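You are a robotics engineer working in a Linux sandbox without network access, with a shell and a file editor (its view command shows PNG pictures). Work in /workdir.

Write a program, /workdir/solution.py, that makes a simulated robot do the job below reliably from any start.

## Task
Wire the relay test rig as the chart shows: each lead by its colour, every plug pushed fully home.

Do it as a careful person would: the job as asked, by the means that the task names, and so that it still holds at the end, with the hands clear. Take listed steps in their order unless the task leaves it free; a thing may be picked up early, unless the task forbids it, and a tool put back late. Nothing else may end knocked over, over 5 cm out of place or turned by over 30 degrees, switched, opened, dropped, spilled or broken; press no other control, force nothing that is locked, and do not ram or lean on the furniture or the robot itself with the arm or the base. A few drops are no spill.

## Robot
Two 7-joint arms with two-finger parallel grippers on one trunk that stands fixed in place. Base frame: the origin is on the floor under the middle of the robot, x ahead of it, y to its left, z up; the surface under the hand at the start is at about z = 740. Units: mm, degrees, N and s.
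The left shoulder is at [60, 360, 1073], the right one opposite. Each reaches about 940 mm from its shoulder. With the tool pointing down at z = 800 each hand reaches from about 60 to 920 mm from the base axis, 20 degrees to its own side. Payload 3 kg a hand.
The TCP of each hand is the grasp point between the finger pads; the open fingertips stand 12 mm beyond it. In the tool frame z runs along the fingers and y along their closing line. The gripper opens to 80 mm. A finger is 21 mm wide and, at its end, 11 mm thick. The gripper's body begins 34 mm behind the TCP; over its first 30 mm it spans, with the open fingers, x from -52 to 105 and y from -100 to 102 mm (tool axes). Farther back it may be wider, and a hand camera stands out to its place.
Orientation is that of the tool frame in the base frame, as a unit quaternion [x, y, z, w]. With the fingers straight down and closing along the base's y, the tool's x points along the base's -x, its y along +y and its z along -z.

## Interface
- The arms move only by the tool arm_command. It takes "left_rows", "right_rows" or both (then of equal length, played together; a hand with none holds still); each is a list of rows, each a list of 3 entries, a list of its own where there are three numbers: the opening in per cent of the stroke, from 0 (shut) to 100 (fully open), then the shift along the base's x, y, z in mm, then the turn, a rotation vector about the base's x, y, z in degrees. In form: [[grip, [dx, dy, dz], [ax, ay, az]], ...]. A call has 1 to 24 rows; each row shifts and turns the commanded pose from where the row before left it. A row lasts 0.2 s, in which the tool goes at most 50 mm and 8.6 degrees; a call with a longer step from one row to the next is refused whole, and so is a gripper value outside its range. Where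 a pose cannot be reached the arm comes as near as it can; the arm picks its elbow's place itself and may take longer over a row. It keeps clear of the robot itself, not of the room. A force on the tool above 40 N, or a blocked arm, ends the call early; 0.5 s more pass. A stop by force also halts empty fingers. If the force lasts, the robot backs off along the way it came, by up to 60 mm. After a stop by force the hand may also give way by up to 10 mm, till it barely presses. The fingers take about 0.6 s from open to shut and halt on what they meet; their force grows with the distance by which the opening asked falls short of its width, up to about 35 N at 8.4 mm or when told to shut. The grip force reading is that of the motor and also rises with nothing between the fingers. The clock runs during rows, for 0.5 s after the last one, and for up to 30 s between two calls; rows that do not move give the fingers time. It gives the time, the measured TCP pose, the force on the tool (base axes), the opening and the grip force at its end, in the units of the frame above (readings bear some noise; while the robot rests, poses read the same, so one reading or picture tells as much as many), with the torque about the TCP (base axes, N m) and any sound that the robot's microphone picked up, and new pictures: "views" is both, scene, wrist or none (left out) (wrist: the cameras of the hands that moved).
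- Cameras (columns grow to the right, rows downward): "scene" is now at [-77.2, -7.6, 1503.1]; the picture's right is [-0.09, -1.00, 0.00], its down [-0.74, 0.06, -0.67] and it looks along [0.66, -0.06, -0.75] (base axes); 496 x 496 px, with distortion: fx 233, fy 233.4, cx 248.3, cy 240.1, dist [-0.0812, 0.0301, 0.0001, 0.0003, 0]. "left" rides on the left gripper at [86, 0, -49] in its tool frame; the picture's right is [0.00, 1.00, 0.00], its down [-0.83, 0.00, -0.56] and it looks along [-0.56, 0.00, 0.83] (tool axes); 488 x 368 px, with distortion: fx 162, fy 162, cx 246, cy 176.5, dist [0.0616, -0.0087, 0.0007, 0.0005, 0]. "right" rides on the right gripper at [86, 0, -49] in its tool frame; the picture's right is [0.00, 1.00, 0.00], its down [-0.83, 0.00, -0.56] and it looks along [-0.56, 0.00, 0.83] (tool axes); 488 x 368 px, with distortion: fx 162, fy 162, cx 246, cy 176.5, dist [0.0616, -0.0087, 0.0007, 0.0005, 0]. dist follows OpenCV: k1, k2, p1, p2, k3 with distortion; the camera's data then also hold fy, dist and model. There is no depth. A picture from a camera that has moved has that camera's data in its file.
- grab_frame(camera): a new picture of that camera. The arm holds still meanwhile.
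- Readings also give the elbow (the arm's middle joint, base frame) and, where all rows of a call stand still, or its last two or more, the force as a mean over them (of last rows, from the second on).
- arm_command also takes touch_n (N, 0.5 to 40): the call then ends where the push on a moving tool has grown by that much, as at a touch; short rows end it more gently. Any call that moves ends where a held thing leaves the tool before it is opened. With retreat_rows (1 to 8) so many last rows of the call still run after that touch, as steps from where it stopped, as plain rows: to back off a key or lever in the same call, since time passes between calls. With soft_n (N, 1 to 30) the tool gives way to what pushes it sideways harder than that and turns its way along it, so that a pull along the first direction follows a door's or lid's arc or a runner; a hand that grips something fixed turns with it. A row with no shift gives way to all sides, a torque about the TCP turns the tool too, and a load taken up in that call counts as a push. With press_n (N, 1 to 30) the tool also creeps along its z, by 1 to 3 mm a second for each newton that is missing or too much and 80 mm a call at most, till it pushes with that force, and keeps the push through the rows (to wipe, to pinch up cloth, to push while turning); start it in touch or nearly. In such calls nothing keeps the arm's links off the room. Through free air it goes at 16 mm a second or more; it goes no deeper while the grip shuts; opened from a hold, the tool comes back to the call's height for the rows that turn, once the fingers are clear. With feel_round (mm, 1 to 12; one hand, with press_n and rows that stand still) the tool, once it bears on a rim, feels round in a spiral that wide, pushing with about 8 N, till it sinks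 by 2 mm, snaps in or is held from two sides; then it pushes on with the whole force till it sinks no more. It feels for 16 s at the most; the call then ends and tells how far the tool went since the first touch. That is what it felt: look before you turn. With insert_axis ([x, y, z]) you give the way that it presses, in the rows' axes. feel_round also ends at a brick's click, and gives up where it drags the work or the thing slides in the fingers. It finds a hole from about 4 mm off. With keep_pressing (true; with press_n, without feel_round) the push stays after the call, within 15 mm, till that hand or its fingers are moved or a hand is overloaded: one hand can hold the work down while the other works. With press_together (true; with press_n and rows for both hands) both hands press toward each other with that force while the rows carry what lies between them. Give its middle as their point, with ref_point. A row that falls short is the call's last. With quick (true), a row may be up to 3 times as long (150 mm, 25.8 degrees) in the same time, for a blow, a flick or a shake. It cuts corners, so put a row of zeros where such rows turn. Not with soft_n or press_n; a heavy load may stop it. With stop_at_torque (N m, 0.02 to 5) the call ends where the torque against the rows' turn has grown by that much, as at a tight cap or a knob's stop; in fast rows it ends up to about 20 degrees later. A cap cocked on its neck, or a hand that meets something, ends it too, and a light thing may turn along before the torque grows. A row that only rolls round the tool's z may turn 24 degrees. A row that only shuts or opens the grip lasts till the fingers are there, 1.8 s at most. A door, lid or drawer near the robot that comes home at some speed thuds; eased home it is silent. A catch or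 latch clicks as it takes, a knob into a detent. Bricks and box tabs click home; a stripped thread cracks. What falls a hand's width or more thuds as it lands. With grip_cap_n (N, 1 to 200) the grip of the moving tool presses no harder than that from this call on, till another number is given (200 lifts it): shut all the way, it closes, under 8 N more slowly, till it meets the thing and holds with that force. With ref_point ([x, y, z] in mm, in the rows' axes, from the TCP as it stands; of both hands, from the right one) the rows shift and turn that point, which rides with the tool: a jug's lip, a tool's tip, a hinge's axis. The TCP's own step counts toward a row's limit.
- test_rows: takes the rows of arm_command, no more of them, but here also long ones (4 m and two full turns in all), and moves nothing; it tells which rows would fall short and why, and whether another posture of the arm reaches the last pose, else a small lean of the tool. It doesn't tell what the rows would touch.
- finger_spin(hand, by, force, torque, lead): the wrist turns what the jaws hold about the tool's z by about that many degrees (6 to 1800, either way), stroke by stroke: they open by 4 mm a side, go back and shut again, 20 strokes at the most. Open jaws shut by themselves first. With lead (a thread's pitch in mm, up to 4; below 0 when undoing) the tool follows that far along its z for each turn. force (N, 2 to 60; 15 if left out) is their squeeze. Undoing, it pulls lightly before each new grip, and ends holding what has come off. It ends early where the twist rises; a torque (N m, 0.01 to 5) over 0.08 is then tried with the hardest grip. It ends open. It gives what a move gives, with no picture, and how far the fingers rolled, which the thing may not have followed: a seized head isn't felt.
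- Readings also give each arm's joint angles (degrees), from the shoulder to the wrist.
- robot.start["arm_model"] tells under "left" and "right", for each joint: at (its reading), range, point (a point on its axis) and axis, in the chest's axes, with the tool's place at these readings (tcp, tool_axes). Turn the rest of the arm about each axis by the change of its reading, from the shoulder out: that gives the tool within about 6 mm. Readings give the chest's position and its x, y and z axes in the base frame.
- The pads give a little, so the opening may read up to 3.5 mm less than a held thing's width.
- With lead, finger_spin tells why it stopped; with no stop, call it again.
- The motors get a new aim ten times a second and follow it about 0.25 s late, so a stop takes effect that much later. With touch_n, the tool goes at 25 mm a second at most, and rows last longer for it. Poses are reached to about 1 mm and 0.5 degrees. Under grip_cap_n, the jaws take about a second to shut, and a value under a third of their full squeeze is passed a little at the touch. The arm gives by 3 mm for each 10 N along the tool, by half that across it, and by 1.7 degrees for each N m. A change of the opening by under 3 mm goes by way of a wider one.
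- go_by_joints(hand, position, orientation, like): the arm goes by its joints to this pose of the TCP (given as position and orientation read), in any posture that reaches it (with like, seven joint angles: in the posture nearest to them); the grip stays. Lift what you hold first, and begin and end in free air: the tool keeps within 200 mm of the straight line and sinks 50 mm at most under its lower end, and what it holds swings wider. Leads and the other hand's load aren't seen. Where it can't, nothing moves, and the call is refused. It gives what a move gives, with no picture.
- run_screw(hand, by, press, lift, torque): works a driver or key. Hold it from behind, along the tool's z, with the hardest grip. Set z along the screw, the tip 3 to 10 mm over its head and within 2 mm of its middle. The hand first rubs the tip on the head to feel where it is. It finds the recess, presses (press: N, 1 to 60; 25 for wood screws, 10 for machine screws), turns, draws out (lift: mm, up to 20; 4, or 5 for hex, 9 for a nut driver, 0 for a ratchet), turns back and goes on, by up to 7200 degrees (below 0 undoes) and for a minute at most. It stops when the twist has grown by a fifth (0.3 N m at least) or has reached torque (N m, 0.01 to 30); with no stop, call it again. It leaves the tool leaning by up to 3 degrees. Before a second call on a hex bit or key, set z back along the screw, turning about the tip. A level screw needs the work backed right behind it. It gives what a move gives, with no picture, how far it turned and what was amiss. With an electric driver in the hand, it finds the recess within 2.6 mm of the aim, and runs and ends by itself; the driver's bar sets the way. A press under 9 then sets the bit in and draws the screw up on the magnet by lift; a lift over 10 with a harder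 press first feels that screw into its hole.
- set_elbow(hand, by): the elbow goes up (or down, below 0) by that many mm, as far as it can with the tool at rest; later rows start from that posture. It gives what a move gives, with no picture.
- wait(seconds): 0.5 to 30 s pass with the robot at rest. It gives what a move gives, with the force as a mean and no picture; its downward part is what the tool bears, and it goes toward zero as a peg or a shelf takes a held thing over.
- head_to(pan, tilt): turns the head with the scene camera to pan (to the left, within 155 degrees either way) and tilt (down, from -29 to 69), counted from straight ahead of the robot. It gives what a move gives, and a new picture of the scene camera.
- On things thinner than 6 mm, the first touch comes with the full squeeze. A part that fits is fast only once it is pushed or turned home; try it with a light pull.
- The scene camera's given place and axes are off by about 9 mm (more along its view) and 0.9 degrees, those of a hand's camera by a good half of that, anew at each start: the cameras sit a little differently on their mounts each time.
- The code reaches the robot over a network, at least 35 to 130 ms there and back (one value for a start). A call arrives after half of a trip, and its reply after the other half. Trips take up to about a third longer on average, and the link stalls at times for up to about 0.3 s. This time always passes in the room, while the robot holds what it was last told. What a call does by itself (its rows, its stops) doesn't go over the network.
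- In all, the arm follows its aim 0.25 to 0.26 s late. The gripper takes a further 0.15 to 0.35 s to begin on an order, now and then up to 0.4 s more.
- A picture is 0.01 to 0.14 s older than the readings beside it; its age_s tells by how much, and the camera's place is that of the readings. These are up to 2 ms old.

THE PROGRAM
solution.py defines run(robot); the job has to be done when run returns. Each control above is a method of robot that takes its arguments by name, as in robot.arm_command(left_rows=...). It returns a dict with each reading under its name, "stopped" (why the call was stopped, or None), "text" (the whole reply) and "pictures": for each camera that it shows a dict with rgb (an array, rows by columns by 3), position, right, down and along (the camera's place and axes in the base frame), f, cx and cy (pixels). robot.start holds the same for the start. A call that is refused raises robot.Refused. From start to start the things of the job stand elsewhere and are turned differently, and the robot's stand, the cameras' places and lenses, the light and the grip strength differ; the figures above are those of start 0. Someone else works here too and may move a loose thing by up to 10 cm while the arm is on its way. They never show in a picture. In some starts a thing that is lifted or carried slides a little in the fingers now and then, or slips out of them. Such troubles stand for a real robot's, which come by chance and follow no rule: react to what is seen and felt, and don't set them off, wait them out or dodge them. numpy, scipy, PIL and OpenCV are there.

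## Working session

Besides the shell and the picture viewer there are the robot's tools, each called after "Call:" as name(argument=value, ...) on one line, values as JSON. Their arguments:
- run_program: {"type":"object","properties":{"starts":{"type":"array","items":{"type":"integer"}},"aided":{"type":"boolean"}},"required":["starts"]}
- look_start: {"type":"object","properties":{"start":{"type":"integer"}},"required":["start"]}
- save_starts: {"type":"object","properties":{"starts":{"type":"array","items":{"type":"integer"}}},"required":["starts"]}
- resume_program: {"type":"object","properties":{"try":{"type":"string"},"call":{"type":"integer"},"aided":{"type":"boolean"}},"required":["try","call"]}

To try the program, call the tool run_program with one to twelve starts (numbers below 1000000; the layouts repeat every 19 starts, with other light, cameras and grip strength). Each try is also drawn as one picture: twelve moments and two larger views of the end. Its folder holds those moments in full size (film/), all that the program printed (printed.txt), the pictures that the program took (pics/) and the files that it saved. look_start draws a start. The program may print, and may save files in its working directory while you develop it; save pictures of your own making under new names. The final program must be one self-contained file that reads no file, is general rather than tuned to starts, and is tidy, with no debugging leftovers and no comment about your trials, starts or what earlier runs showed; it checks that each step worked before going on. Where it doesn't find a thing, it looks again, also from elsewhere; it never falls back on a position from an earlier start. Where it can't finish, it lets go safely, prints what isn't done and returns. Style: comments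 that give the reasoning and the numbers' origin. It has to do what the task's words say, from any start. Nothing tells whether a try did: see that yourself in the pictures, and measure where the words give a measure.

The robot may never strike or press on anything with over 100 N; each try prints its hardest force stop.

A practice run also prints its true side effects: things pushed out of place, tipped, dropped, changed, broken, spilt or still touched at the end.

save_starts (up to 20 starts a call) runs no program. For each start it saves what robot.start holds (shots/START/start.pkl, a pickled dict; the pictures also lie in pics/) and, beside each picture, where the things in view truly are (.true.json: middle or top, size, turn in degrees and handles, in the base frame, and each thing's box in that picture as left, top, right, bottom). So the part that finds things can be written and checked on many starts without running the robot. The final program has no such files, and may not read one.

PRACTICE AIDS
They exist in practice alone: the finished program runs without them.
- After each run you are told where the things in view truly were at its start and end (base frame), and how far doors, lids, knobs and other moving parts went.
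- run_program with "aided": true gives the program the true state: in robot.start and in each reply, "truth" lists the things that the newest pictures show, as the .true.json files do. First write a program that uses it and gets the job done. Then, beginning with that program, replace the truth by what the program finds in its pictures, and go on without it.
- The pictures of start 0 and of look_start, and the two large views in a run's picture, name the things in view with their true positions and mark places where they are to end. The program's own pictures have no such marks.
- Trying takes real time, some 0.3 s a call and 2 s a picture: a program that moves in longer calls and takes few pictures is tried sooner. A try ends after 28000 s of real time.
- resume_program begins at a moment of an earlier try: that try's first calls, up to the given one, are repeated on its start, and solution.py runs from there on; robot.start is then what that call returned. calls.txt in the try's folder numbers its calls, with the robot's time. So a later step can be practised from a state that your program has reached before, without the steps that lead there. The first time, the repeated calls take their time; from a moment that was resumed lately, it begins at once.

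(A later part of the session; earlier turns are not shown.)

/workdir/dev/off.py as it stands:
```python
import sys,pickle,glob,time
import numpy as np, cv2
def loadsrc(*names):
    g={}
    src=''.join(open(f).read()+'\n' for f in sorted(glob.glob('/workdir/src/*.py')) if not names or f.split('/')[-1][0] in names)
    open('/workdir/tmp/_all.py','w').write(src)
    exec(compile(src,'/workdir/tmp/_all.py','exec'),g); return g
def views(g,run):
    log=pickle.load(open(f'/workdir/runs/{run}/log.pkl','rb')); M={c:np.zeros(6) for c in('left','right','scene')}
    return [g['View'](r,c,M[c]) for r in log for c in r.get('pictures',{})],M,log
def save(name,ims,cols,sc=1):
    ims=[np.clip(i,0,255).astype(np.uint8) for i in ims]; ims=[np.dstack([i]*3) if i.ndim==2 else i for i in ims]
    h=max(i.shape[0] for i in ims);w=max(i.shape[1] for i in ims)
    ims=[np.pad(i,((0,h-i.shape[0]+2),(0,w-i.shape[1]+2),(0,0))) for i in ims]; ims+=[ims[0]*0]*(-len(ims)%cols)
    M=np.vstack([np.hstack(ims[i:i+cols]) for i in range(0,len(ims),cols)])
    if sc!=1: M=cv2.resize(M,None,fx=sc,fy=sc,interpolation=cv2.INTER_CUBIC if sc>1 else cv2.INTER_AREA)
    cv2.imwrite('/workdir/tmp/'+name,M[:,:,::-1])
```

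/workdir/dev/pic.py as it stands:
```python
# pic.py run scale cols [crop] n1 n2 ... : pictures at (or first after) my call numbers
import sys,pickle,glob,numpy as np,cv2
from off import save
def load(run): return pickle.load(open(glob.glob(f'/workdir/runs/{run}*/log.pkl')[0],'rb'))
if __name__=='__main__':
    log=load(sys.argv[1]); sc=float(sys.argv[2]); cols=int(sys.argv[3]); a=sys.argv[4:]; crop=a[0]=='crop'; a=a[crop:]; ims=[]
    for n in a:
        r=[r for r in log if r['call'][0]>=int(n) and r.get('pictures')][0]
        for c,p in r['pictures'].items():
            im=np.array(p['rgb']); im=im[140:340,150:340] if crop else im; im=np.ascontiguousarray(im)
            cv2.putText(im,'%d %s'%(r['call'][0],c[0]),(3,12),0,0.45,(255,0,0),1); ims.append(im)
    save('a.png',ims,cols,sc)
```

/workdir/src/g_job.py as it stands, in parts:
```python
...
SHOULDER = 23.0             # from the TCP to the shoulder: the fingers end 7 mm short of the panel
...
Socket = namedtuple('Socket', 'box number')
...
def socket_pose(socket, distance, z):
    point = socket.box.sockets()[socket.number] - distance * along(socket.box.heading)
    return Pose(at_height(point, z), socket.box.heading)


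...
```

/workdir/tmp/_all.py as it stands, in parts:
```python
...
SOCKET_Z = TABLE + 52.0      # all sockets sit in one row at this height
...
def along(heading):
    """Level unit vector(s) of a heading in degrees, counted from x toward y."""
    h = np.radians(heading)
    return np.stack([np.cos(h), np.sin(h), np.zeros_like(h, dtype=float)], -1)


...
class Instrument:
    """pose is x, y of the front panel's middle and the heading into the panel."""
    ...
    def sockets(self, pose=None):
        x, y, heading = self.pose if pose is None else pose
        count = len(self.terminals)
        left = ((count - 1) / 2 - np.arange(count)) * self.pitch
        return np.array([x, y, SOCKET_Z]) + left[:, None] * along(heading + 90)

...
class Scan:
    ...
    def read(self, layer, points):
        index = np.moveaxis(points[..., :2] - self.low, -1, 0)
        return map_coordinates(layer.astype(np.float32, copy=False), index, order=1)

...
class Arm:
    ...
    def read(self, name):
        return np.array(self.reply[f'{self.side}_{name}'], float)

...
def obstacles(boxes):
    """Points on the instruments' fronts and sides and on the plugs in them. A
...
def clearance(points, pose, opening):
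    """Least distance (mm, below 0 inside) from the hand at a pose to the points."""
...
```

Call:
run_program(starts=[1,2,3,4,5,7,8,9,10,12,13,14], aided=true)

```text
start 1: the program ran to its end; ended at 81 s after 53 calls; force stops 0; side effects: none; picture: runs/017_start1/film.png
truly, at the start (base frame, mm): red test lead middle [437.0, -70.0, 743.0]; red banana plug middle [443.0, 167.0, 746.0], turned 100.0 degrees; red banana plug middle [443.0, -307.0, 746.0], turned 172.0 degrees; blue test lead middle [426.0, 30.0, 742.0]; blue banana plug middle [391.0, 263.0, 746.0], turned 17.0 degrees; blue banana plug middle [463.0, -205.0, 746.0], turned 28.0 degrees; green test lead middle [540.0, -118.0, 743.0]; green banana plug middle [488.0, 111.0, 746.0], turned 131.0 degrees; green banana plug middle [558.0, -352.0, 746.0], turned -121.0 degrees; yellow test lead middle [522.0, 5.0, 742.0]; yellow banana plug middle [522.0, 241.0, 746.0], turned 151.0 degrees; yellow banana plug middle [521.0, -232.0, 746.0], turned -142.0 degrees; black test lead middle [577.0, 68.0, 742.0]; black banana plug middle [582.0, 305.0, 746.0], turned -22.0 degrees; black banana plug middle [574.0, -169.0, 746.0], turned 12.0 degrees; milliohm meter middle [734.0, -259.0, 802.0], turned -92.0 degrees
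truly, at the end (base frame, mm): red test lead middle [437.0, -70.0, 743.0]; red banana plug middle [443.0, 167.0, 746.0], turned 100.0 degrees; red banana plug middle [443.0, -307.0, 746.0], turned 172.0 degrees; blue test lead middle [426.0, 30.0, 742.0]; blue banana plug middle [391.0, 263.0, 746.0], turned 17.0 degrees; blue banana plug middle [463.0, -205.0, 746.0], turned 28.0 degrees; green test lead middle [540.0, -118.0, 743.0]; green banana plug middle [488.0, 111.0, 746.0], turned 131.0 degrees; green banana plug middle [558.0, -352.0, 746.0], turned -121.0 degrees; yellow test lead middle [522.0, 5.0, 742.0]; yellow banana plug middle [522.0, 241.0, 746.0], turned 151.0 degrees; yellow banana plug middle [521.0, -232.0, 746.0], turned -142.0 degrees; black test lead middle [577.0, 68.0, 742.0]; black banana plug middle [582.0, 305.0, 746.0], turned -22.0 degrees; black banana plug middle [574.0, -169.0, 746.0], turned 12.0 degrees; milliohm meter middle [734.0, -259.0, 802.0], turned -92.0 degrees

start 2: the program ran to its end; ended at 77 s after 53 calls; force stops 0; side effects: none; picture: runs/017_start2/film.png
truly, at the start (base frame, mm): red test lead middle [562.0, -75.0, 746.0]; red banana plug middle [509.0, 157.0, 746.0], turned -171.0 degrees; red banana plug middle [610.0, -306.0, 746.0], turned -170.0 degrees; blue test lead middle [451.0, 84.0, 742.0]; blue banana plug middle [475.0, 319.0, 746.0], turned -18.0 degrees; blue banana plug middle [430.0, -153.0, 746.0], turned 27.0 degrees; green test lead middle [508.0, 61.0, 742.0]; green banana plug middle [542.0, 296.0, 746.0], turned 178.0 degrees; green banana plug middle [474.0, -173.0, 746.0], turned 131.0 degrees; yellow test lead middle [584.0, -64.0, 744.0];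 yellow banana plug middle [557.0, 164.0, 746.0], turned 170.0 degrees; yellow banana plug middle [569.0, -299.0, 746.0], turned -175.0 degrees; black test lead middle [597.0, 89.0, 742.0]; black banana plug middle [597.0, 325.0, 746.0], turned -17.0 degrees; black banana plug middle [599.0, -148.0, 746.0], turned 26.0 degrees; milliohm meter middle [774.0, -203.0, 802.0], turned -86.0 degrees
truly, at the end (base frame, mm): red test lead middle [562.0, -75.0, 746.0]; red banana plug middle [509.0, 157.0, 746.0], turned -171.0 degrees; red banana plug middle [610.0, -306.0, 746.0], turned -170.0 degrees; blue test lead middle [451.0, 84.0, 742.0]; blue banana plug middle [475.0, 319.0, 746.0], turned -18.0 degrees; blue banana plug middle [430.0, -153.0, 746.0], turned 27.0 degrees; green test lead middle [508.0, 61.0, 742.0]; green banana plug middle [542.0, 296.0, 746.0], turned 178.0 degrees; green banana plug middle [474.0, -173.0, 746.0], turned 131.0 degrees; yellow test lead middle [584.0, -64.0, 744.0]; yellow banana plug middle [557.0, 164.0, 746.0], turned 170.0 degrees; yellow banana plug middle [569.0, -299.0, 746.0], turned -175.0 degrees; black test lead middle [597.0, 89.0, 742.0]; black banana plug middle [597.0, 325.0, 746.0], turned -17.0 degrees; black banana plug middle [599.0, -148.0, 746.0], turned 26.0 degrees; relay test jig middle [725.0, 32.0, 806.0], turned -91.0 degrees

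start 3: the program ran to its end; ended at 79 s after 53 calls; force stops 0; side effects: none; picture: runs/017_start3/film.png
truly, at the start (base frame, mm): red test lead middle [504.0, -58.0, 742.0]; red banana plug middle [490.0, 179.0, 746.0], turned -151.0 degrees; red banana plug middle [519.0, -294.0, 746.0], turned 37.0 degrees; blue test lead middle [551.0, 47.0, 742.0]; blue banana plug middle [551.0, 284.0, 746.0], turned -13.0 degrees; blue banana plug middle [553.0, -190.0, 746.0], turned 33.0 degrees; green test lead middle [608.0, -120.0, 742.0]; green banana plug middle [604.0, 107.0, 746.0], turned 166.0 degrees; green banana plug middle [671.0, -344.0, 746.0], turned 16.0 degrees; yellow test lead middle [662.0, 113.0, 743.0]; yellow banana plug middle [675.0, 349.0, 746.0], turned -170.0 degrees; yellow banana plug middle [672.0, -124.0, 747.0], turned -81.0 degrees; black test lead middle [656.0, -92.0, 745.0]; black banana plug middle [676.0, 145.0, 746.0], turned 1.0 degrees; black banana plug middle [628.0, -328.0, 746.0], turned -11.0 degrees; milliohm meter middle [825.0, -259.0, 802.0], turned -91.0 degrees
truly, at the end (base frame, mm): red test lead middle [504.0, -58.0, 742.0]; red banana plug middle [490.0, 179.0, 746.0], turned -151.0 degrees; red banana plug middle [519.0, -294.0, 746.0], turned 37.0 degrees; blue test lead middle [551.0, 47.0, 742.0]; blue banana plug middle [551.0, 284.0, 746.0], turned -13.0 degrees; blue banana plug middle [553.0, -190.0, 746.0], turned 33.0 degrees; green test lead middle [608.0, -120.0, 742.0]; green banana plug middle [604.0, 107.0, 746.0], turned 166.0 degrees; green banana plug middle [671.0, -344.0, 746.0], turned 16.0 degrees; yellow test lead middle [662.0, 113.0, 743.0]; yellow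 banana plug middle [675.0, 349.0, 746.0], turned -170.0 degrees; yellow banana plug middle [672.0, -124.0, 747.0], turned -81.0 degrees; black test lead middle [656.0, -92.0, 745.0]; black banana plug middle [676.0, 145.0, 746.0], turned 1.0 degrees; black banana plug middle [628.0, -328.0, 746.0], turned -11.0 degrees; relay test jig middle [789.0, -28.0, 806.0], turned -95.0 degrees

start 4: the program ran to its end; ended at 78 s after 53 calls; force stops 0; side effects: none; picture: runs/017_start4/film.png
truly, at the start (base frame, mm): red test lead middle [385.0, -9.0, 742.0]; red banana plug middle [370.0, 228.0, 746.0], turned -149.0 degrees; red banana plug middle [399.0, -245.0, 746.0], turned 90.0 degrees; blue test lead middle [457.0, 139.0, 744.0]; blue banana plug middle [500.0, 371.0, 746.0], turned -15.0 degrees; blue banana plug middle [381.0, -85.0, 746.0], turned -113.0 degrees; green test lead middle [459.0, -52.0, 742.0]; green banana plug middle [417.0, 181.0, 746.0], turned 3.0 degrees; green banana plug middle [503.0, -282.0, 746.0], turned -8.0 degrees; yellow test lead middle [449.0, 51.0, 744.0]; yellow banana plug middle [450.0, 287.0, 746.0], turned -14.0 degrees; yellow banana plug middle [444.0, -186.0, 746.0], turned -91.0 degrees; black test lead middle [533.0, 94.0, 742.0]; black banana plug middle [550.0, 330.0, 746.0], turned -25.0 degrees; black banana plug middle [518.0, -143.0, 746.0], turned 9.0 degrees; milliohm meter middle [665.0, -200.0, 802.0], turned -85.0 degrees
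truly, at the end (base frame, mm): red test lead middle [385.0, -9.0, 742.0]; red banana plug middle [370.0, 228.0, 746.0], turned -149.0 degrees; red banana plug middle [399.0, -245.0, 746.0], turned 90.0 degrees; blue test lead middle [457.0, 139.0, 744.0]; blue banana plug middle [500.0, 371.0, 746.0], turned -15.0 degrees; blue banana plug middle [381.0, -85.0, 746.0], turned -113.0 degrees; green test lead middle [459.0, -52.0, 742.0]; green banana plug middle [417.0, 181.0, 746.0], turned 3.0 degrees; green banana plug middle [503.0, -282.0, 746.0], turned -8.0 degrees; yellow test lead middle [449.0, 51.0, 744.0]; yellow banana plug middle [450.0, 287.0, 746.0], turned -14.0 degrees; yellow banana plug middle [444.0, -186.0, 746.0], turned -91.0 degrees; black test lead middle [533.0, 94.0, 742.0]; black banana plug middle [550.0, 330.0, 746.0], turned -25.0 degrees; black banana plug middle [518.0, -143.0, 746.0], turned 9.0 degrees; milliohm meter middle [665.0, -200.0, 802.0], turned -85.0 degrees

start 5: the program ran to its end; ended at 77 s after 53 calls; force stops 0; side effects: none; picture: runs/017_start5/film.png
truly, at the start (base frame, mm): red test lead middle [337.0, 57.0, 742.0]; red banana plug middle [323.0, 293.0, 746.0], turned -151.0 degrees; red banana plug middle [351.0, -180.0, 746.0], turned 37.0 degrees; blue test lead middle [441.0, -73.0, 743.0]; blue banana plug middle [392.0, 158.0, 746.0], turned -170.0 degrees; blue banana plug middle [491.0, -304.0, 746.0], turned 9.0 degrees; green test lead middle [427.0, -25.0, 742.0]; green banana plug middle [444.0, 211.0, 746.0], turned 164.0 degrees; green banana plug middle [415.0, -261.0, 746.0], turned 179.0 degrees; yellow test lead middle [521.0, 95.0, 742.0]; yellow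 banana plug middle [534.0, 329.0, 746.0], turned 63.0 degrees; yellow banana plug middle [496.0, -138.0, 746.0], turned -175.0 degrees; black test lead middle [520.0, 5.0, 743.0]; black banana plug middle [516.0, 240.0, 746.0], turned -170.0 degrees; black banana plug middle [517.0, -230.0, 746.0], turned -11.0 degrees; milliohm meter middle [671.0, -230.0, 802.0], turned -99.0 degrees
truly, at the end (base frame, mm): red test lead middle [337.0, 57.0, 742.0]; red banana plug middle [323.0, 293.0, 746.0], turned -151.0 degrees; red banana plug middle [351.0, -180.0, 746.0], turned 37.0 degrees; blue test lead middle [441.0, -73.0, 743.0]; blue banana plug middle [392.0, 158.0, 746.0], turned -170.0 degrees; blue banana plug middle [491.0, -304.0, 746.0], turned 9.0 degrees; green test lead middle [427.0, -25.0, 742.0]; green banana plug middle [444.0, 211.0, 746.0], turned 164.0 degrees; green banana plug middle [415.0, -261.0, 746.0], turned 179.0 degrees; yellow test lead middle [521.0, 95.0, 742.0]; yellow banana plug middle [534.0, 329.0, 746.0], turned 63.0 degrees; yellow banana plug middle [496.0, -138.0, 746.0], turned -175.0 degrees; black test lead middle [520.0, 5.0, 743.0]; black banana plug middle [516.0, 240.0, 746.0], turned -170.0 degrees; black banana plug middle [517.0, -230.0, 746.0], turned -11.0 degrees; milliohm meter middle [671.0, -230.0, 802.0], turned -99.0 degrees

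start 7: the program ran to its end; ended at 80 s after 54 calls; force stops 0; side effects: none; picture: runs/017_start7/film.png
truly, at the start (base frame, mm): red test lead middle [345.0, -87.0, 742.0]; red banana plug middle [347.0, 150.0, 746.0], turned -155.0 degrees; red banana plug middle [344.0, -324.0, 746.0], turned 33.0 degrees; blue test lead middle [405.0, -53.0, 742.0]; blue banana plug middle [432.0, 182.0, 746.0], turned -37.0 degrees; blue banana plug middle [383.0, -289.0, 746.0], turned 36.0 degrees; green test lead middle [453.0, -220.0, 743.0]; green banana plug middle [477.0, 14.0, 749.0], turned -18.0 degrees; green banana plug middle [469.0, -456.0, 746.0], turned 10.0 degrees; yellow test lead middle [499.0, -143.0, 743.0]; yellow banana plug middle [458.0, 89.0, 746.0], turned -168.0 degrees; yellow banana plug middle [561.0, -371.0, 746.0], turned 180.0 degrees; black test lead middle [492.0, -57.0, 742.0]; black banana plug middle [472.0, 179.0, 746.0], turned 14.0 degrees; black banana plug middle [515.0, -293.0, 746.0], turned 12.0 degrees; bench supply middle [688.0, 115.0, 802.0], turned -80.0 degrees
truly, at the end (base frame, mm): red test lead middle [345.0, -87.0, 742.0]; red banana plug middle [347.0, 150.0, 746.0], turned -155.0 degrees; red banana plug middle [344.0, -324.0, 746.0], turned 33.0 degrees; blue test lead middle [405.0, -53.0, 742.0]; blue banana plug middle [432.0, 182.0, 746.0], turned -37.0 degrees; blue banana plug middle [383.0, -289.0, 746.0], turned 36.0 degrees; green test lead middle [453.0, -220.0, 743.0]; green banana plug middle [477.0, 14.0, 749.0], turned -18.0 degrees; green banana plug middle [469.0, -456.0, 746.0], turned 10.0 degrees; yellow test lead middle [499.0, -143.0, 743.0]; yellow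 banana plug middle [458.0, 89.0, 746.0], turned -168.0 degrees; yellow banana plug middle [561.0, -371.0, 746.0], turned 180.0 degrees; black test lead middle [492.0, -57.0, 742.0]; black banana plug middle [472.0, 179.0, 746.0], turned 14.0 degrees; black banana plug middle [515.0, -293.0, 746.0], turned 12.0 degrees; milliohm meter middle [692.0, -377.0, 802.0], turned -96.0 degrees

start 8: the program ran to its end; ended at 90 s after 62 calls; force stops 0; side effects: none; picture: runs/017_start8/film.png
truly, at the start (base frame, mm): red test lead middle [299.0, -111.0, 742.0]; red banana plug middle [282.0, 126.0, 746.0], turned -151.0 degrees; red banana plug middle [316.0, -347.0, 746.0], turned 38.0 degrees; blue test lead middle [337.0, -151.0, 742.0]; blue banana plug middle [326.0, 86.0, 746.0], turned -10.0 degrees; blue banana plug middle [350.0, -388.0, 746.0], turned 36.0 degrees; green test lead middle [387.0, -231.0, 742.0]; green banana plug middle [381.0, 6.0, 746.0], turned -147.0 degrees; green banana plug middle [392.0, -468.0, 746.0], turned 145.0 degrees; yellow test lead middle [438.0, -25.0, 742.0]; yellow banana plug middle [460.0, 211.0, 746.0], turned -159.0 degrees; yellow banana plug middle [414.0, -261.0, 746.0], turned 124.0 degrees; black test lead middle [489.0, -229.0, 742.0]; black banana plug middle [492.0, 7.0, 746.0], turned -21.0 degrees; black banana plug middle [489.0, -467.0, 746.0], turned 13.0 degrees; bench supply middle [630.0, 115.0, 802.0], turned -93.0 degrees
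truly, at the end (base frame, mm): red test lead middle [299.0, -111.0, 742.0]; red banana plug middle [282.0, 126.0, 746.0], turned -151.0 degrees; red banana plug middle [316.0, -347.0, 746.0], turned 38.0 degrees; blue test lead middle [337.0, -151.0, 742.0]; blue banana plug middle [326.0, 86.0, 746.0], turned -10.0 degrees; blue banana plug middle [350.0, -388.0, 746.0], turned 36.0 degrees; green test lead middle [387.0, -231.0, 742.0]; green banana plug middle [381.0, 6.0, 746.0], turned -147.0 degrees; green banana plug middle [392.0, -468.0, 746.0], turned 145.0 degrees; yellow test lead middle [438.0, -25.0, 742.0]; yellow banana plug middle [460.0, 211.0, 746.0], turned -159.0 degrees; yellow banana plug middle [414.0, -261.0, 746.0], turned 124.0 degrees; black test lead middle [489.0, -229.0, 742.0]; black banana plug middle [492.0, 7.0, 746.0], turned -21.0 degrees; black banana plug middle [489.0, -467.0, 746.0], turned 13.0 degrees; milliohm meter middle [619.0, -362.0, 802.0], turned -97.0 degrees

start 9: the program ran to its end; ended at 83 s after 54 calls; force stops 0; side effects: none; picture: runs/017_start9/film.png
truly, at the start (base frame, mm): red test lead middle [284.0, -67.0, 742.0]; red banana plug middle [289.0, 170.0, 746.0], turned -156.0 degrees; red banana plug middle [278.0, -304.0, 746.0], turned 32.0 degrees; blue test lead middle [337.0, -68.0, 742.0]; blue banana plug middle [356.0, 168.0, 746.0], turned -17.0 degrees; blue banana plug middle [319.0, -304.0, 746.0], turned 28.0 degrees; green test lead middle [444.0, -104.0, 742.0]; green banana plug middle [447.0, 133.0, 746.0], turned -106.0 degrees; green banana plug middle [436.0, -341.0, 746.0], turned 121.0 degrees; yellow test lead middle [404.0, 71.0, 742.0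]; yellow banana plug middle [382.0, 307.0, 746.0], turned -148.0 degrees; yellow banana plug middle [425.0, -165.0, 746.0], turned 135.0 degrees; black test lead middle [467.0, 23.0, 742.0]; black banana plug middle [461.0, 260.0, 746.0], turned -19.0 degrees; black banana plug middle [474.0, -214.0, 746.0], turned 25.0 degrees; bench supply middle [614.0, 204.0, 802.0], turned -87.0 degrees
truly, at the end (base frame, mm): red test lead middle [284.0, -67.0, 742.0]; red banana plug middle [289.0, 170.0, 746.0], turned -156.0 degrees; red banana plug middle [278.0, -304.0, 746.0], turned 32.0 degrees; blue test lead middle [337.0, -68.0, 742.0]; blue banana plug middle [356.0, 168.0, 746.0], turned -17.0 degrees; blue banana plug middle [319.0, -304.0, 746.0], turned 28.0 degrees; green test lead middle [444.0, -104.0, 742.0]; green banana plug middle [447.0, 133.0, 746.0], turned -106.0 degrees; green banana plug middle [436.0, -341.0, 746.0], turned 121.0 degrees; yellow test lead middle [404.0, 71.0, 742.0]; yellow banana plug middle [382.0, 307.0, 746.0], turned -148.0 degrees; yellow banana plug middle [425.0, -165.0, 746.0], turned 135.0 degrees; black test lead middle [467.0, 23.0, 742.0]; black banana plug middle [461.0, 260.0, 746.0], turned -19.0 degrees; black banana plug middle [474.0, -214.0, 746.0], turned 25.0 degrees; relay test jig middle [599.0, -28.0, 806.0], turned -85.0 degrees

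start 10: the program ran to its end; ended at 78 s after 53 calls; force stops 0; side effects: none; picture: runs/017_start10/film.png
truly, at the start (base frame, mm): red test lead middle [325.0, 125.0, 742.0]; red banana plug middle [323.0, 362.0, 746.0], turned -154.0 degrees; red banana plug middle [328.0, -112.0, 746.0], turned 34.0 degrees; blue test lead middle [388.0, 14.0, 742.0]; blue banana plug middle [379.0, 251.0, 746.0], turned -11.0 degrees; blue banana plug middle [400.0, -223.0, 746.0], turned 35.0 degrees; green test lead middle [479.0, -62.0, 743.0]; green banana plug middle [430.0, 169.0, 746.0], turned -169.0 degrees; green banana plug middle [549.0, -286.0, 746.0], turned -147.0 degrees; yellow test lead middle [517.0, -13.0, 742.0]; yellow banana plug middle [562.0, 219.0, 746.0], turned 72.0 degrees; yellow banana plug middle [486.0, -248.0, 746.0], turned 29.0 degrees; black test lead middle [549.0, 122.0, 742.0]; black banana plug middle [559.0, 358.0, 746.0], turned -30.0 degrees; black banana plug middle [527.0, -113.0, 746.0], turned -16.0 degrees; milliohm meter middle [665.0, -166.0, 802.0], turned -96.0 degrees
truly, at the end (base frame, mm): red test lead middle [325.0, 125.0, 742.0]; red banana plug middle [323.0, 362.0, 746.0], turned -154.0 degrees; red banana plug middle [328.0, -112.0, 746.0], turned 34.0 degrees; blue test lead middle [388.0, 14.0, 742.0]; blue banana plug middle [379.0, 251.0, 746.0], turned -11.0 degrees; blue banana plug middle [400.0, -223.0, 746.0], turned 35.0 degrees; green test lead middle [479.0, -62.0, 743.0]; green banana plug middle [430.0, 169.0, 746.0], turned -169.0 degrees; green banana plug middle [549.0, -286.0, 746.0], turned -147.0 degrees; yellow test lead middle [517.0, -13.0, 742.0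]; yellow banana plug middle [562.0, 219.0, 746.0], turned 72.0 degrees; yellow banana plug middle [486.0, -248.0, 746.0], turned 29.0 degrees; black test lead middle [549.0, 122.0, 742.0]; black banana plug middle [559.0, 358.0, 746.0], turned -30.0 degrees; black banana plug middle [527.0, -113.0, 746.0], turned -16.0 degrees; milliohm meter middle [665.0, -166.0, 802.0], turned -96.0 degrees

start 12: the program ran to its end; ended at 77 s after 53 calls; force stops 0; side effects: none; picture: runs/017_start12/film.png
truly, at the start (base frame, mm): red test lead middle [351.0, 63.0, 742.0]; red banana plug middle [339.0, 300.0, 746.0], turned -152.0 degrees; red banana plug middle [363.0, -173.0, 746.0], turned 36.0 degrees; blue test lead middle [389.0, 69.0, 742.0]; blue banana plug middle [385.0, 305.0, 746.0], turned -12.0 degrees; blue banana plug middle [395.0, -169.0, 746.0], turned 34.0 degrees; green test lead middle [436.0, -7.0, 742.0]; green banana plug middle [425.0, 230.0, 746.0], turned -146.0 degrees; green banana plug middle [446.0, -244.0, 746.0], turned 146.0 degrees; yellow test lead middle [521.0, 105.0, 743.0]; yellow banana plug middle [482.0, 337.0, 746.0], turned 0.0 degrees; yellow banana plug middle [538.0, -129.0, 746.0], turned -3.0 degrees; black test lead middle [519.0, -13.0, 742.0]; black banana plug middle [519.0, 224.0, 746.0], turned -6.0 degrees; black banana plug middle [538.0, -250.0, 746.0], turned 21.0 degrees; bench supply middle [668.0, 265.0, 802.0], turned -85.0 degrees
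truly, at the end (base frame, mm): red test lead middle [351.0, 63.0, 742.0]; red banana plug middle [339.0, 300.0, 746.0], turned -152.0 degrees; red banana plug middle [363.0, -173.0, 746.0], turned 36.0 degrees; blue test lead middle [389.0, 69.0, 742.0]; blue banana plug middle [385.0, 305.0, 746.0], turned -12.0 degrees; blue banana plug middle [395.0, -169.0, 746.0], turned 34.0 degrees; green test lead middle [436.0, -7.0, 742.0]; green banana plug middle [425.0, 230.0, 746.0], turned -146.0 degrees; green banana plug middle [446.0, -244.0, 746.0], turned 146.0 degrees; yellow test lead middle [521.0, 105.0, 743.0]; yellow banana plug middle [482.0, 337.0, 746.0], turned 0.0 degrees; yellow banana plug middle [538.0, -129.0, 746.0], turned -3.0 degrees; black test lead middle [519.0, -13.0, 742.0]; black banana plug middle [519.0, 224.0, 746.0], turned -6.0 degrees; black banana plug middle [538.0, -250.0, 746.0], turned 21.0 degrees; relay test jig middle [642.0, 24.0, 806.0], turned -89.0 degrees

start 13: the program ran to its end; ended at 78 s after 53 calls; force stops 0; side effects: none; picture: runs/017_start13/film.png
truly, at the start (base frame, mm): red test lead middle [496.0, 14.0, 742.0]; red banana plug middle [484.0, 251.0, 746.0], turned -152.0 degrees; red banana plug middle [508.0, -223.0, 746.0], turned 36.0 degrees; blue test lead middle [589.0, 123.0, 742.0]; blue banana plug middle [639.0, 355.0, 746.0], turned -18.0 degrees; blue banana plug middle [541.0, -109.0, 746.0], turned 10.0 degrees; green test lead middle [596.0, -78.0, 742.0]; green banana plug middle [610.0, 159.0, 746.0], turned -14.0 degrees; green banana plug middle [580.0, -314.0, 746.0], turned 136.0 degrees; yellow test lead middle [621.0, 0.0, 742.0]; yellow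 banana plug middle [616.0, 237.0, 746.0], turned -144.0 degrees; yellow banana plug middle [627.0, -237.0, 746.0], turned 111.0 degrees; black test lead middle [683.0, 29.0, 742.0]; black banana plug middle [668.0, 265.0, 746.0], turned -17.0 degrees; black banana plug middle [702.0, -207.0, 746.0], turned 17.0 degrees; bench supply middle [810.0, 212.0, 802.0], turned -85.0 degrees
truly, at the end (base frame, mm): red test lead middle [496.0, 14.0, 742.0]; red banana plug middle [484.0, 251.0, 746.0], turned -152.0 degrees; red banana plug middle [508.0, -223.0, 746.0], turned 36.0 degrees; blue test lead middle [589.0, 123.0, 742.0]; blue banana plug middle [639.0, 355.0, 746.0], turned -18.0 degrees; blue banana plug middle [541.0, -109.0, 746.0], turned 10.0 degrees; green test lead middle [596.0, -78.0, 742.0]; green banana plug middle [610.0, 159.0, 746.0], turned -14.0 degrees; green banana plug middle [580.0, -314.0, 746.0], turned 136.0 degrees; yellow test lead middle [621.0, 0.0, 742.0]; yellow banana plug middle [616.0, 237.0, 746.0], turned -144.0 degrees; yellow banana plug middle [627.0, -237.0, 746.0], turned 111.0 degrees; black test lead middle [683.0, 29.0, 742.0]; black banana plug middle [668.0, 265.0, 746.0], turned -17.0 degrees; black banana plug middle [702.0, -207.0, 746.0], turned 17.0 degrees; milliohm meter middle [828.0, -274.0, 802.0], turned -91.0 degrees

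start 14: the program ran to its end; ended at 78 s after 53 calls; force stops 0; side effects: none; picture: runs/017_start14/film.png
truly, at the start (base frame, mm): red test lead middle [578.0, -70.0, 743.0]; red banana plug middle [539.0, 159.0, 747.0], turned 117.0 degrees; red banana plug middle [578.0, -306.0, 746.0], turned 13.0 degrees; blue test lead middle [586.0, 155.0, 743.0]; blue banana plug middle [588.0, 390.0, 746.0], turned -151.0 degrees; blue banana plug middle [646.0, -65.0, 747.0], turned -56.0 degrees; green test lead middle [619.0, -9.0, 742.0]; green banana plug middle [628.0, 229.0, 746.0], turned -159.0 degrees; green banana plug middle [609.0, -245.0, 746.0], turned 133.0 degrees; yellow test lead middle [660.0, -9.0, 742.0]; yellow banana plug middle [673.0, 227.0, 746.0], turned -154.0 degrees; yellow banana plug middle [647.0, -246.0, 746.0], turned 104.0 degrees; black test lead middle [729.0, 69.0, 742.0]; black banana plug middle [723.0, 306.0, 746.0], turned -19.0 degrees; black banana plug middle [737.0, -167.0, 746.0], turned 15.0 degrees; milliohm meter middle [890.0, -221.0, 802.0], turned -90.0 degrees
truly, at the end (base frame, mm): red test lead middle [578.0, -70.0, 743.0]; red banana plug middle [539.0, 159.0, 747.0], turned 117.0 degrees; red banana plug middle [578.0, -306.0, 746.0], turned 13.0 degrees; blue test lead middle [586.0, 155.0, 743.0]; blue banana plug middle [588.0, 390.0, 746.0], turned -151.0 degrees; blue banana plug middle [646.0, -65.0, 747.0], turned -56.0 degrees; green test lead middle [619.0, -9.0, 742.0]; green banana plug middle [628.0, 229.0, 746.0], turned -159.0 degrees; green banana plug middle [609.0, -245.0, 746.0], turned 133.0 degrees; yellow test lead middle [660.0, -9.0, 742.0];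 yellow banana plug middle [673.0, 227.0, 746.0], turned -154.0 degrees; yellow banana plug middle [647.0, -246.0, 746.0], turned 104.0 degrees; black test lead middle [729.0, 69.0, 742.0]; black banana plug middle [723.0, 306.0, 746.0], turned -19.0 degrees; black banana plug middle [737.0, -167.0, 746.0], turned 15.0 degrees; relay test jig middle [835.0, 33.0, 806.0], turned -83.0 degrees
```

Call:
run_program(starts=[15,16,17,18], aided=true)

```text
start 15: the program ran to its end; ended at 77 s after 53 calls; force stops 0; side effects: none; picture: runs/018_start15/film.png
truly, at the start (base frame, mm): red test lead middle [380.0, -49.0, 742.0]; red banana plug middle [362.0, 187.0, 746.0], turned -108.0 degrees; red banana plug middle [393.0, -286.0, 746.0], turned 57.0 degrees; blue test lead middle [423.0, 119.0, 742.0]; blue banana plug middle [442.0, 352.0, 746.0], turned 2.0 degrees; blue banana plug middle [399.0, -113.0, 746.0], turned -175.0 degrees; green test lead middle [427.0, -42.0, 743.0]; green banana plug middle [379.0, 190.0, 746.0], turned 123.0 degrees; green banana plug middle [449.0, -277.0, 746.0], turned -173.0 degrees; yellow test lead middle [473.0, 28.0, 742.0]; yellow banana plug middle [453.0, 264.0, 746.0], turned -151.0 degrees; yellow banana plug middle [493.0, -208.0, 746.0], turned 140.0 degrees; black test lead middle [517.0, -33.0, 742.0]; black banana plug middle [508.0, 204.0, 746.0], turned -17.0 degrees; black banana plug middle [527.0, -270.0, 746.0], turned 15.0 degrees; milliohm meter middle [684.0, -226.0, 802.0], turned -104.0 degrees
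truly, at the end (base frame, mm): red test lead middle [380.0, -49.0, 742.0]; red banana plug middle [362.0, 187.0, 746.0], turned -108.0 degrees; red banana plug middle [393.0, -286.0, 746.0], turned 57.0 degrees; blue test lead middle [423.0, 119.0, 742.0]; blue banana plug middle [442.0, 352.0, 746.0], turned 2.0 degrees; blue banana plug middle [399.0, -113.0, 746.0], turned -175.0 degrees; green test lead middle [427.0, -42.0, 743.0]; green banana plug middle [379.0, 190.0, 746.0], turned 123.0 degrees; green banana plug middle [449.0, -277.0, 746.0], turned -173.0 degrees; yellow test lead middle [473.0, 28.0, 742.0]; yellow banana plug middle [453.0, 264.0, 746.0], turned -151.0 degrees; yellow banana plug middle [493.0, -208.0, 746.0], turned 140.0 degrees; black test lead middle [517.0, -33.0, 742.0]; black banana plug middle [508.0, 204.0, 746.0], turned -17.0 degrees; black banana plug middle [527.0, -270.0, 746.0], turned 15.0 degrees; milliohm meter middle [684.0, -226.0, 802.0], turned -104.0 degrees

start 16: the program ran to its end; ended at 82 s after 54 calls; force stops 0; side effects: none; picture: runs/018_start16/film.png
truly, at the start (base frame, mm): red test lead middle [285.0, -118.0, 742.0]; red banana plug middle [296.0, 119.0, 746.0], turned -157.0 degrees; red banana plug middle [274.0, -355.0, 746.0], turned 31.0 degrees; blue test lead middle [328.0, 35.0, 742.0]; blue banana plug middle [321.0, 272.0, 746.0], turned -11.0 degrees; blue banana plug middle [336.0, -202.0, 746.0], turned 35.0 degrees; green test lead middle [402.0, -95.0, 742.0]; green banana plug middle [392.0, 142.0, 746.0], turned -146.0 degrees; green banana plug middle [411.0, -331.0, 746.0], turned 145.0 degrees; yellow test lead middle [434.0, 32.0, 742.0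]; yellow banana plug middle [428.0, 268.0, 746.0], turned -152.0 degrees; yellow banana plug middle [440.0, -205.0, 746.0], turned 131.0 degrees; black test lead middle [462.0, -91.0, 742.0]; black banana plug middle [474.0, 145.0, 746.0], turned -23.0 degrees; black banana plug middle [453.0, -328.0, 746.0], turned 11.0 degrees; milliohm meter middle [625.0, -266.0, 802.0], turned -95.0 degrees
truly, at the end (base frame, mm): red test lead middle [285.0, -118.0, 742.0]; red banana plug middle [296.0, 119.0, 746.0], turned -157.0 degrees; red banana plug middle [274.0, -355.0, 746.0], turned 31.0 degrees; blue test lead middle [328.0, 35.0, 742.0]; blue banana plug middle [321.0, 272.0, 746.0], turned -11.0 degrees; blue banana plug middle [336.0, -202.0, 746.0], turned 35.0 degrees; green test lead middle [402.0, -95.0, 742.0]; green banana plug middle [392.0, 142.0, 746.0], turned -146.0 degrees; green banana plug middle [411.0, -331.0, 746.0], turned 145.0 degrees; yellow test lead middle [434.0, 32.0, 742.0]; yellow banana plug middle [428.0, 268.0, 746.0], turned -152.0 degrees; yellow banana plug middle [440.0, -205.0, 746.0], turned 131.0 degrees; black test lead middle [462.0, -91.0, 742.0]; black banana plug middle [474.0, 145.0, 746.0], turned -23.0 degrees; black banana plug middle [453.0, -328.0, 746.0], turned 11.0 degrees; milliohm meter middle [625.0, -266.0, 802.0], turned -95.0 degrees

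start 17: the program ran to its end; ended at 90 s after 58 calls; force stops 0; side effects: none; picture: runs/018_start17/film.png
truly, at the start (base frame, mm): red test lead middle [327.0, -231.0, 742.0]; red banana plug middle [293.0, 4.0, 746.0], turned 173.0 degrees; red banana plug middle [362.0, -465.0, 746.0], turned -8.0 degrees; blue test lead middle [339.0, -6.0, 742.0]; blue banana plug middle [338.0, 230.0, 746.0], turned -18.0 degrees; blue banana plug middle [369.0, -240.0, 746.0], turned 106.0 degrees; green test lead middle [440.0, -34.0, 744.0]; green banana plug middle [495.0, 196.0, 746.0], turned -3.0 degrees; green banana plug middle [398.0, -265.0, 746.0], turned -154.0 degrees; yellow test lead middle [400.0, -48.0, 742.0]; yellow banana plug middle [374.0, 183.0, 746.0], turned 142.0 degrees; yellow banana plug middle [465.0, -274.0, 746.0], turned 83.0 degrees; black test lead middle [458.0, -129.0, 742.0]; black banana plug middle [408.0, 102.0, 746.0], turned 37.0 degrees; black banana plug middle [511.0, -359.0, 746.0], turned 5.0 degrees; bench supply middle [654.0, 100.0, 802.0], turned -90.0 degrees
truly, at the end (base frame, mm): red test lead middle [327.0, -231.0, 742.0]; red banana plug middle [293.0, 4.0, 746.0], turned 173.0 degrees; red banana plug middle [362.0, -465.0, 746.0], turned -8.0 degrees; blue test lead middle [339.0, -6.0, 742.0]; blue banana plug middle [338.0, 230.0, 746.0], turned -18.0 degrees; blue banana plug middle [369.0, -240.0, 746.0], turned 106.0 degrees; green test lead middle [440.0, -34.0, 744.0]; green banana plug middle [495.0, 196.0, 746.0], turned -3.0 degrees; green banana plug middle [398.0, -265.0, 746.0], turned -154.0 degrees; yellow test lead middle [400.0, -48.0, 742.0]; yellow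 banana plug middle [374.0, 183.0, 746.0], turned 142.0 degrees; yellow banana plug middle [465.0, -274.0, 746.0], turned 83.0 degrees; black test lead middle [458.0, -129.0, 742.0]; black banana plug middle [408.0, 102.0, 746.0], turned 37.0 degrees; black banana plug middle [511.0, -359.0, 746.0], turned 5.0 degrees; milliohm meter middle [638.0, -350.0, 802.0], turned -90.0 degrees

start 18: the program ran to its end; ended at 78 s after 53 calls; force stops 0; side effects: none; picture: runs/018_start18/film.png
truly, at the start (base frame, mm): red test lead middle [366.0, 44.0, 742.0]; red banana plug middle [364.0, 281.0, 746.0], turned -155.0 degrees; red banana plug middle [367.0, -193.0, 746.0], turned 37.0 degrees; blue test lead middle [466.0, 168.0, 742.0]; blue banana plug middle [470.0, 405.0, 746.0], turned -13.0 degrees; blue banana plug middle [464.0, -69.0, 746.0], turned 15.0 degrees; green test lead middle [417.0, -52.0, 742.0]; green banana plug middle [459.0, 182.0, 746.0], turned -162.0 degrees; green banana plug middle [374.0, -284.0, 746.0], turned 138.0 degrees; yellow test lead middle [518.0, 157.0, 745.0]; yellow banana plug middle [550.0, 391.0, 746.0], turned -28.0 degrees; yellow banana plug middle [459.0, -71.0, 759.0], turned 9.0 degrees; black test lead middle [502.0, 49.0, 742.0]; black banana plug middle [486.0, 286.0, 746.0], turned -26.0 degrees; black banana plug middle [519.0, -187.0, 746.0], turned 25.0 degrees; bench supply middle [673.0, 256.0, 802.0], turned -93.0 degrees
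truly, at the end (base frame, mm): red test lead middle [366.0, 44.0, 742.0]; red banana plug middle [364.0, 281.0, 746.0], turned -155.0 degrees; red banana plug middle [367.0, -193.0, 746.0], turned 37.0 degrees; blue test lead middle [466.0, 168.0, 742.0]; blue banana plug middle [470.0, 405.0, 746.0], turned -13.0 degrees; blue banana plug middle [464.0, -69.0, 746.0], turned 15.0 degrees; green test lead middle [417.0, -52.0, 742.0]; green banana plug middle [459.0, 182.0, 746.0], turned -162.0 degrees; green banana plug middle [374.0, -284.0, 746.0], turned 138.0 degrees; yellow test lead middle [518.0, 157.0, 745.0]; yellow banana plug middle [550.0, 391.0, 746.0], turned -28.0 degrees; yellow banana plug middle [459.0, -71.0, 759.0], turned 9.0 degrees; black test lead middle [502.0, 49.0, 742.0]; black banana plug middle [486.0, 286.0, 746.0], turned -26.0 degrees; black banana plug middle [519.0, -187.0, 746.0], turned 25.0 degrees; relay test jig middle [636.0, 18.0, 806.0], turned -91.0 degrees
```

```bash
cd /workdir; for d in runs/01[78]_*; do echo "$d: $(grep -E '\] (jig|supply|meter) ' $d/q.txt | sed 's/.*\] \(jig\|supply\|meter\) \[[^]]*\]//' | tr '\n' ' ') $(grep ' survey' $d/q.txt | sed 's/array//g; s/\], *\[/;/; s/  */ /g' | cut -d']' -f2-4| cut -c1-120) $(grep -c "'green': \[('supply', 0), ('jig', 0)\], 'black': \[('supply', 1), ('jig', 2)\], 'red': \[('supply', 2), ('jig', 1)\], 'yellow': \[('jig', 4), ('meter', 2)\], 'blue': \[('jig', 5), ('meter', 1)\]" $d/q.txt)"; done
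```

```text
runs/017_start1:  [4.  4.  4.  4.  4.5 2.7]  [2.  3.  3.4]  [2.9 3.  3. ]   survey 44 median 0.18 max 0.40 [([666.8, -23. , 5.5]), ([643.9, 209.9, 12.2]), ([ 639.9, -254.6, -2.6 1
runs/017_start10:  [2.8 3.2 2.6 3.2 5.  3.6]  [1.8 1.9 2.7]  [3.  2.1 2. ]   survey 42 median 0.13 max 0.41 [([608.8, 80.6, -0.6]), ([594.4, 319.1, 0.7]), ([ 571.5, -156.4, -6.1 1
runs/017_start12:  [4.2 4.  4.  4.  2.8 2.8]  [1.9 3.8 4. ]  [2.4 2.  3. ]   survey 48 median 0.18 max 0.49 [([562. , 24. , 0.8]), ([573.9, 257.6, 5.2]), ([ 588.4, -217. , -4.6 1
runs/017_start13:  [3.8 4.  4.  4.7 3.5 4. ]  [3.  1.6 4. ]  [5. 3. 3.]   survey 49 median 0.17 max 0.57 [([743.4, -25.4, 5. ]), ([714.4, 202.7, 5.5]), ([ 732.7, -271.8, -1.  1
runs/017_start14:  [3.7 4.  4.  4.  4.  3.9]  [3. 4. 4.]  [5. 3. 3.]   survey 43 median 0.15 max 0.43 [([755.2, 22.9, 6.9]), ([749.8, 256.5, 1.7]), ([ 794.3, -221. , -0.2 1
runs/017_start2:  [3.8 3.9 3.9 4.  5.  5. ]  [1.7 4.  3.9]  [3.5 2.  1.8]   survey 50 median 0.16 max 0.33 [([645.7, 32.6, -0.9]), ([700.3, 254.2, 3.9]), ([ 679.7, -209.5, 3.9 1
runs/017_start3:  [5.  5.  4.  4.  5.  4.8]  [3.  3.5 5. ]  [4.7 4.9 3. ]   survey 53 median 0.22 max 0.42 [([708.1, -21.6, -4.6]), ([723.3, 200.7, 0.7]), ([ 728.7, -256.8, -1.3 1
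runs/017_start4:  [5.  4.6 4.  4.  5.  5. ]  [3. 5. 6.]  [4.  3.9 3. ]   survey 46 median 0.11 max 0.38 [([574.6, 30.9, 1. ]), ([588.5, 251.9, 7.8]), ([ 570.4, -208.3, 5.1 1
runs/017_start5:  [5. 5. 4. 4. 5. 5.]  [3. 5. 5.]  [5. 3. 3.]   survey 52 median 0.14 max 0.49 [([595.2, 32.4, -2. ]), ([589.1, 265.6, 1.5]), ([ 577.2, -216.3, -8.9 1
runs/017_start7:  [4.  4.  4.  3.8 4.5 5. ]  [4. 4. 5.]  [3.1 4.  3. ]   survey 49 median 0.22 max 0.67 [([ 620.5, -122.9, -5.1]), ([593.9, 97.1, 10.4]), ([ 597., -368., -6. 1
runs/017_start8:  [5.  5.  4.  4.  4.1 3.8]  [3. 5. 5.]  [3.5 4.  3. ]   survey 49 median 0.15 max 0.33 [([ 551.1, -114.2, -5.2]), ([535.7, 120.9, -3.4]), ([ 524.1, -349.8, -7.5 1
runs/017_start9:  [2.2 2.1 2.6 1.7 3.3 3.8]  [1.5 3.8 3.9]  [3.8 2.8 1.9]   survey 52 median 0.16 max 1.88 [([519. , -34.2, 4.5]), ([519.2, 199.6, 2.9]), ([ 544.1, -261.3, -12.7 1
runs/018_start15:  [5. 5. 4. 4. 5. 5.]  [2. 3. 3.]  [5. 5. 3.]   survey 46 median 0.16 max 0.31 [([606.7, 31.9, -1.4]), ([570.3, 268.1, -4.8]), ([ 591.4, -203.4, -14.2 1
runs/018_start16:  [3.9 2.9 3.2 2.5 3.9 5. ]  [3.  1.7 1.9]  [5.  2.7 2. ]   survey 48 median 0.19 max 0.45 [([514.1, -25.4, 6.2]), ([548.2, 206.3, 8.1]), ([ 530.8, -258.6, -5.1 1
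runs/018_start17:  [5.  5.  3.9 3.  3.8 3.5]  [3. 5. 5.]  [3.9 3.  3. ]   survey 53 median 0.18 max 0.54 [([ 519.9, -116.1, 0.3]), ([558.7, 100.3, -0.1]), ([ 542.2, -350. , 0.  1
runs/018_start18:  [3.9 3.1 4.  4.  3.9 4. ]  [3. 5. 4.]  [1.8 2.4 2.6]   survey 49 median 0.14 max 0.38 [([556.6, 19. , -0.4]), ([578. , 261.9, -3.4]), ([ 585.4, -209. , -27.4 1
```

```bash
cd /workdir/dev && cat > t6.py <<'E'
from ctx import *
R={}
for d in sorted(glob.glob('/workdir/runs/01[5678]_*')):
    s=int(d.split('start')[1]); q=open(d+'/q.txt').read(); l=[l for l in q.split('\n') if ' survey ' in l]
    if l: R[s]=[Instrument(n,np.array(eval(a))) for n,a in zip(('jig','supply','meter'),re.findall(r'array\((\[.*?\])\)',l[-1]))]
pickle.dump({s:[b.pose for b in B] for s,B in R.items()},open('/workdir/tmp/poses.pkl','wb'))
U=[(1,0),(1,1),(1,2),(0,0),(0,1),(0,2),(0,4),(0,5),(2,1),(2,2)]
if __name__=='__main__':
  for s in sorted(R):
    B=R[s]; W=obstacles(B); row=[]
    for b,k in U:
        P=socket_pose(Socket(B[b],k),SHOULDER,SOCKET_Z+10.5)
        # protrusion within the palm's width
        n=along(B[b].heading); l=along(B[b].heading+90); d=W-B[b].sockets()[k]; m=np.abs(d@l)<104
        row.append('%3.0f/%3.0f'%(-(d[m]@n).min(),clearance(obstacles([x for x in B if x is not B[b]]),P,13.)))
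    print('%2d'%s,' '.join(row))
E
python3 t6.py
```

```text
 0   0/ 30   0/ 30   0/ 30  38/ -8  37/ -6   0/ 30  18/  7  20/  5   0/ 30   0/ 30
 1   0/ 30   0/ 15  17/ 11   0/ 27   0/ 30   0/ 30  40/ -8  45/-11   0/ 30   0/ 30
 2   0/ 30  60/-11  64/-20   0/ 30   0/ 30   0/ 30   0/ 30   0/ 30   0/ 16   0/ 30
 3   0/ 30   7/ 19  11/ 16   0/ 23   0/ 27   0/ 30   0/ 30   0/ 30   0/  6   0/ 30
 4   0/ 30  30/  2  36/ -1   0/ 30   0/ 30   0/ 30  14/ 10  14/ 10   0/ 30   0/ 30
 5   0/ 30   0/ 30   0/ 30  12/ 12  10/ 14   0/ 30   0/ 25   4/ 20   0/ 29   0/ 30
 6   0/ 30   0/ 16  24/  7   0/ 30   0/ 30   0/ 30  53/-10  61/-21   0/ 30   0/ 30
 7   0/ 30   0/ 30   0/ 30  41/ -9  31/ -1   0/ 21   0/ 24   1/ 23   0/ 30   0/ 30
 8   0/ 30   0/ 30   0/ 30  36/ -6  34/ -5   0/ 30   3/ 21   4/ 20   0/ 28   0/ 30
 9   0/ 30   0/ 13  16/ 12   0/ 30   0/ 30   0/ 30   0/ 30   0/ 30  39/ -3   0/ 30
10   0/ 30   0/ 30   0/ 30  16/  8  15/  9   0/ 30  27/  0  31/ -3   0/ 30   0/ 30
11   0/ 30   0/ 10  35/ -2  -0/ 30  -0/ 30  -0/ 30  -0/ 30  -0/ 30  42/ -6  -0/ 30
12   0/ 30   0/  7  26/  5  -0/ 30   0/ 30   0/ 30   0/ 30   0/ 30   0/ 10   0/ 30
13   0/ 30   0/ 30   0/ 30   9/ 15   8/ 16   0/ 30   0/  3  28/ -0   0/ 30   0/ 30
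14   0/ 30   0/ 15  13/ 14   0/ 30   0/ 30   0/ 30   0/ 30   0/ 30   0/ 17   0/ 30
15   0/ 30   0/ 30   0/ 30  47/-14  47/ -4   0/ 30   0/ 30   2/ 21   0/ 14   0/ 30
16   0/ 30  62/ -4  64/-21   0/ 30   0/ 30   0/ 30  -0/ 29   2/ 21   0/ 15   0/ 30
17   0/ 30  39/ -4  39/ -4   0/ 30   0/ 30  -0/ 30   0/ 30   0/ 30  -0/  9  -0/ 30
18   0/ 30   0/ 20  13/ 14   0/ 30   0/ 30  -0/ 30   0/ 30   0/ 30  85/-23   0/ 19
```

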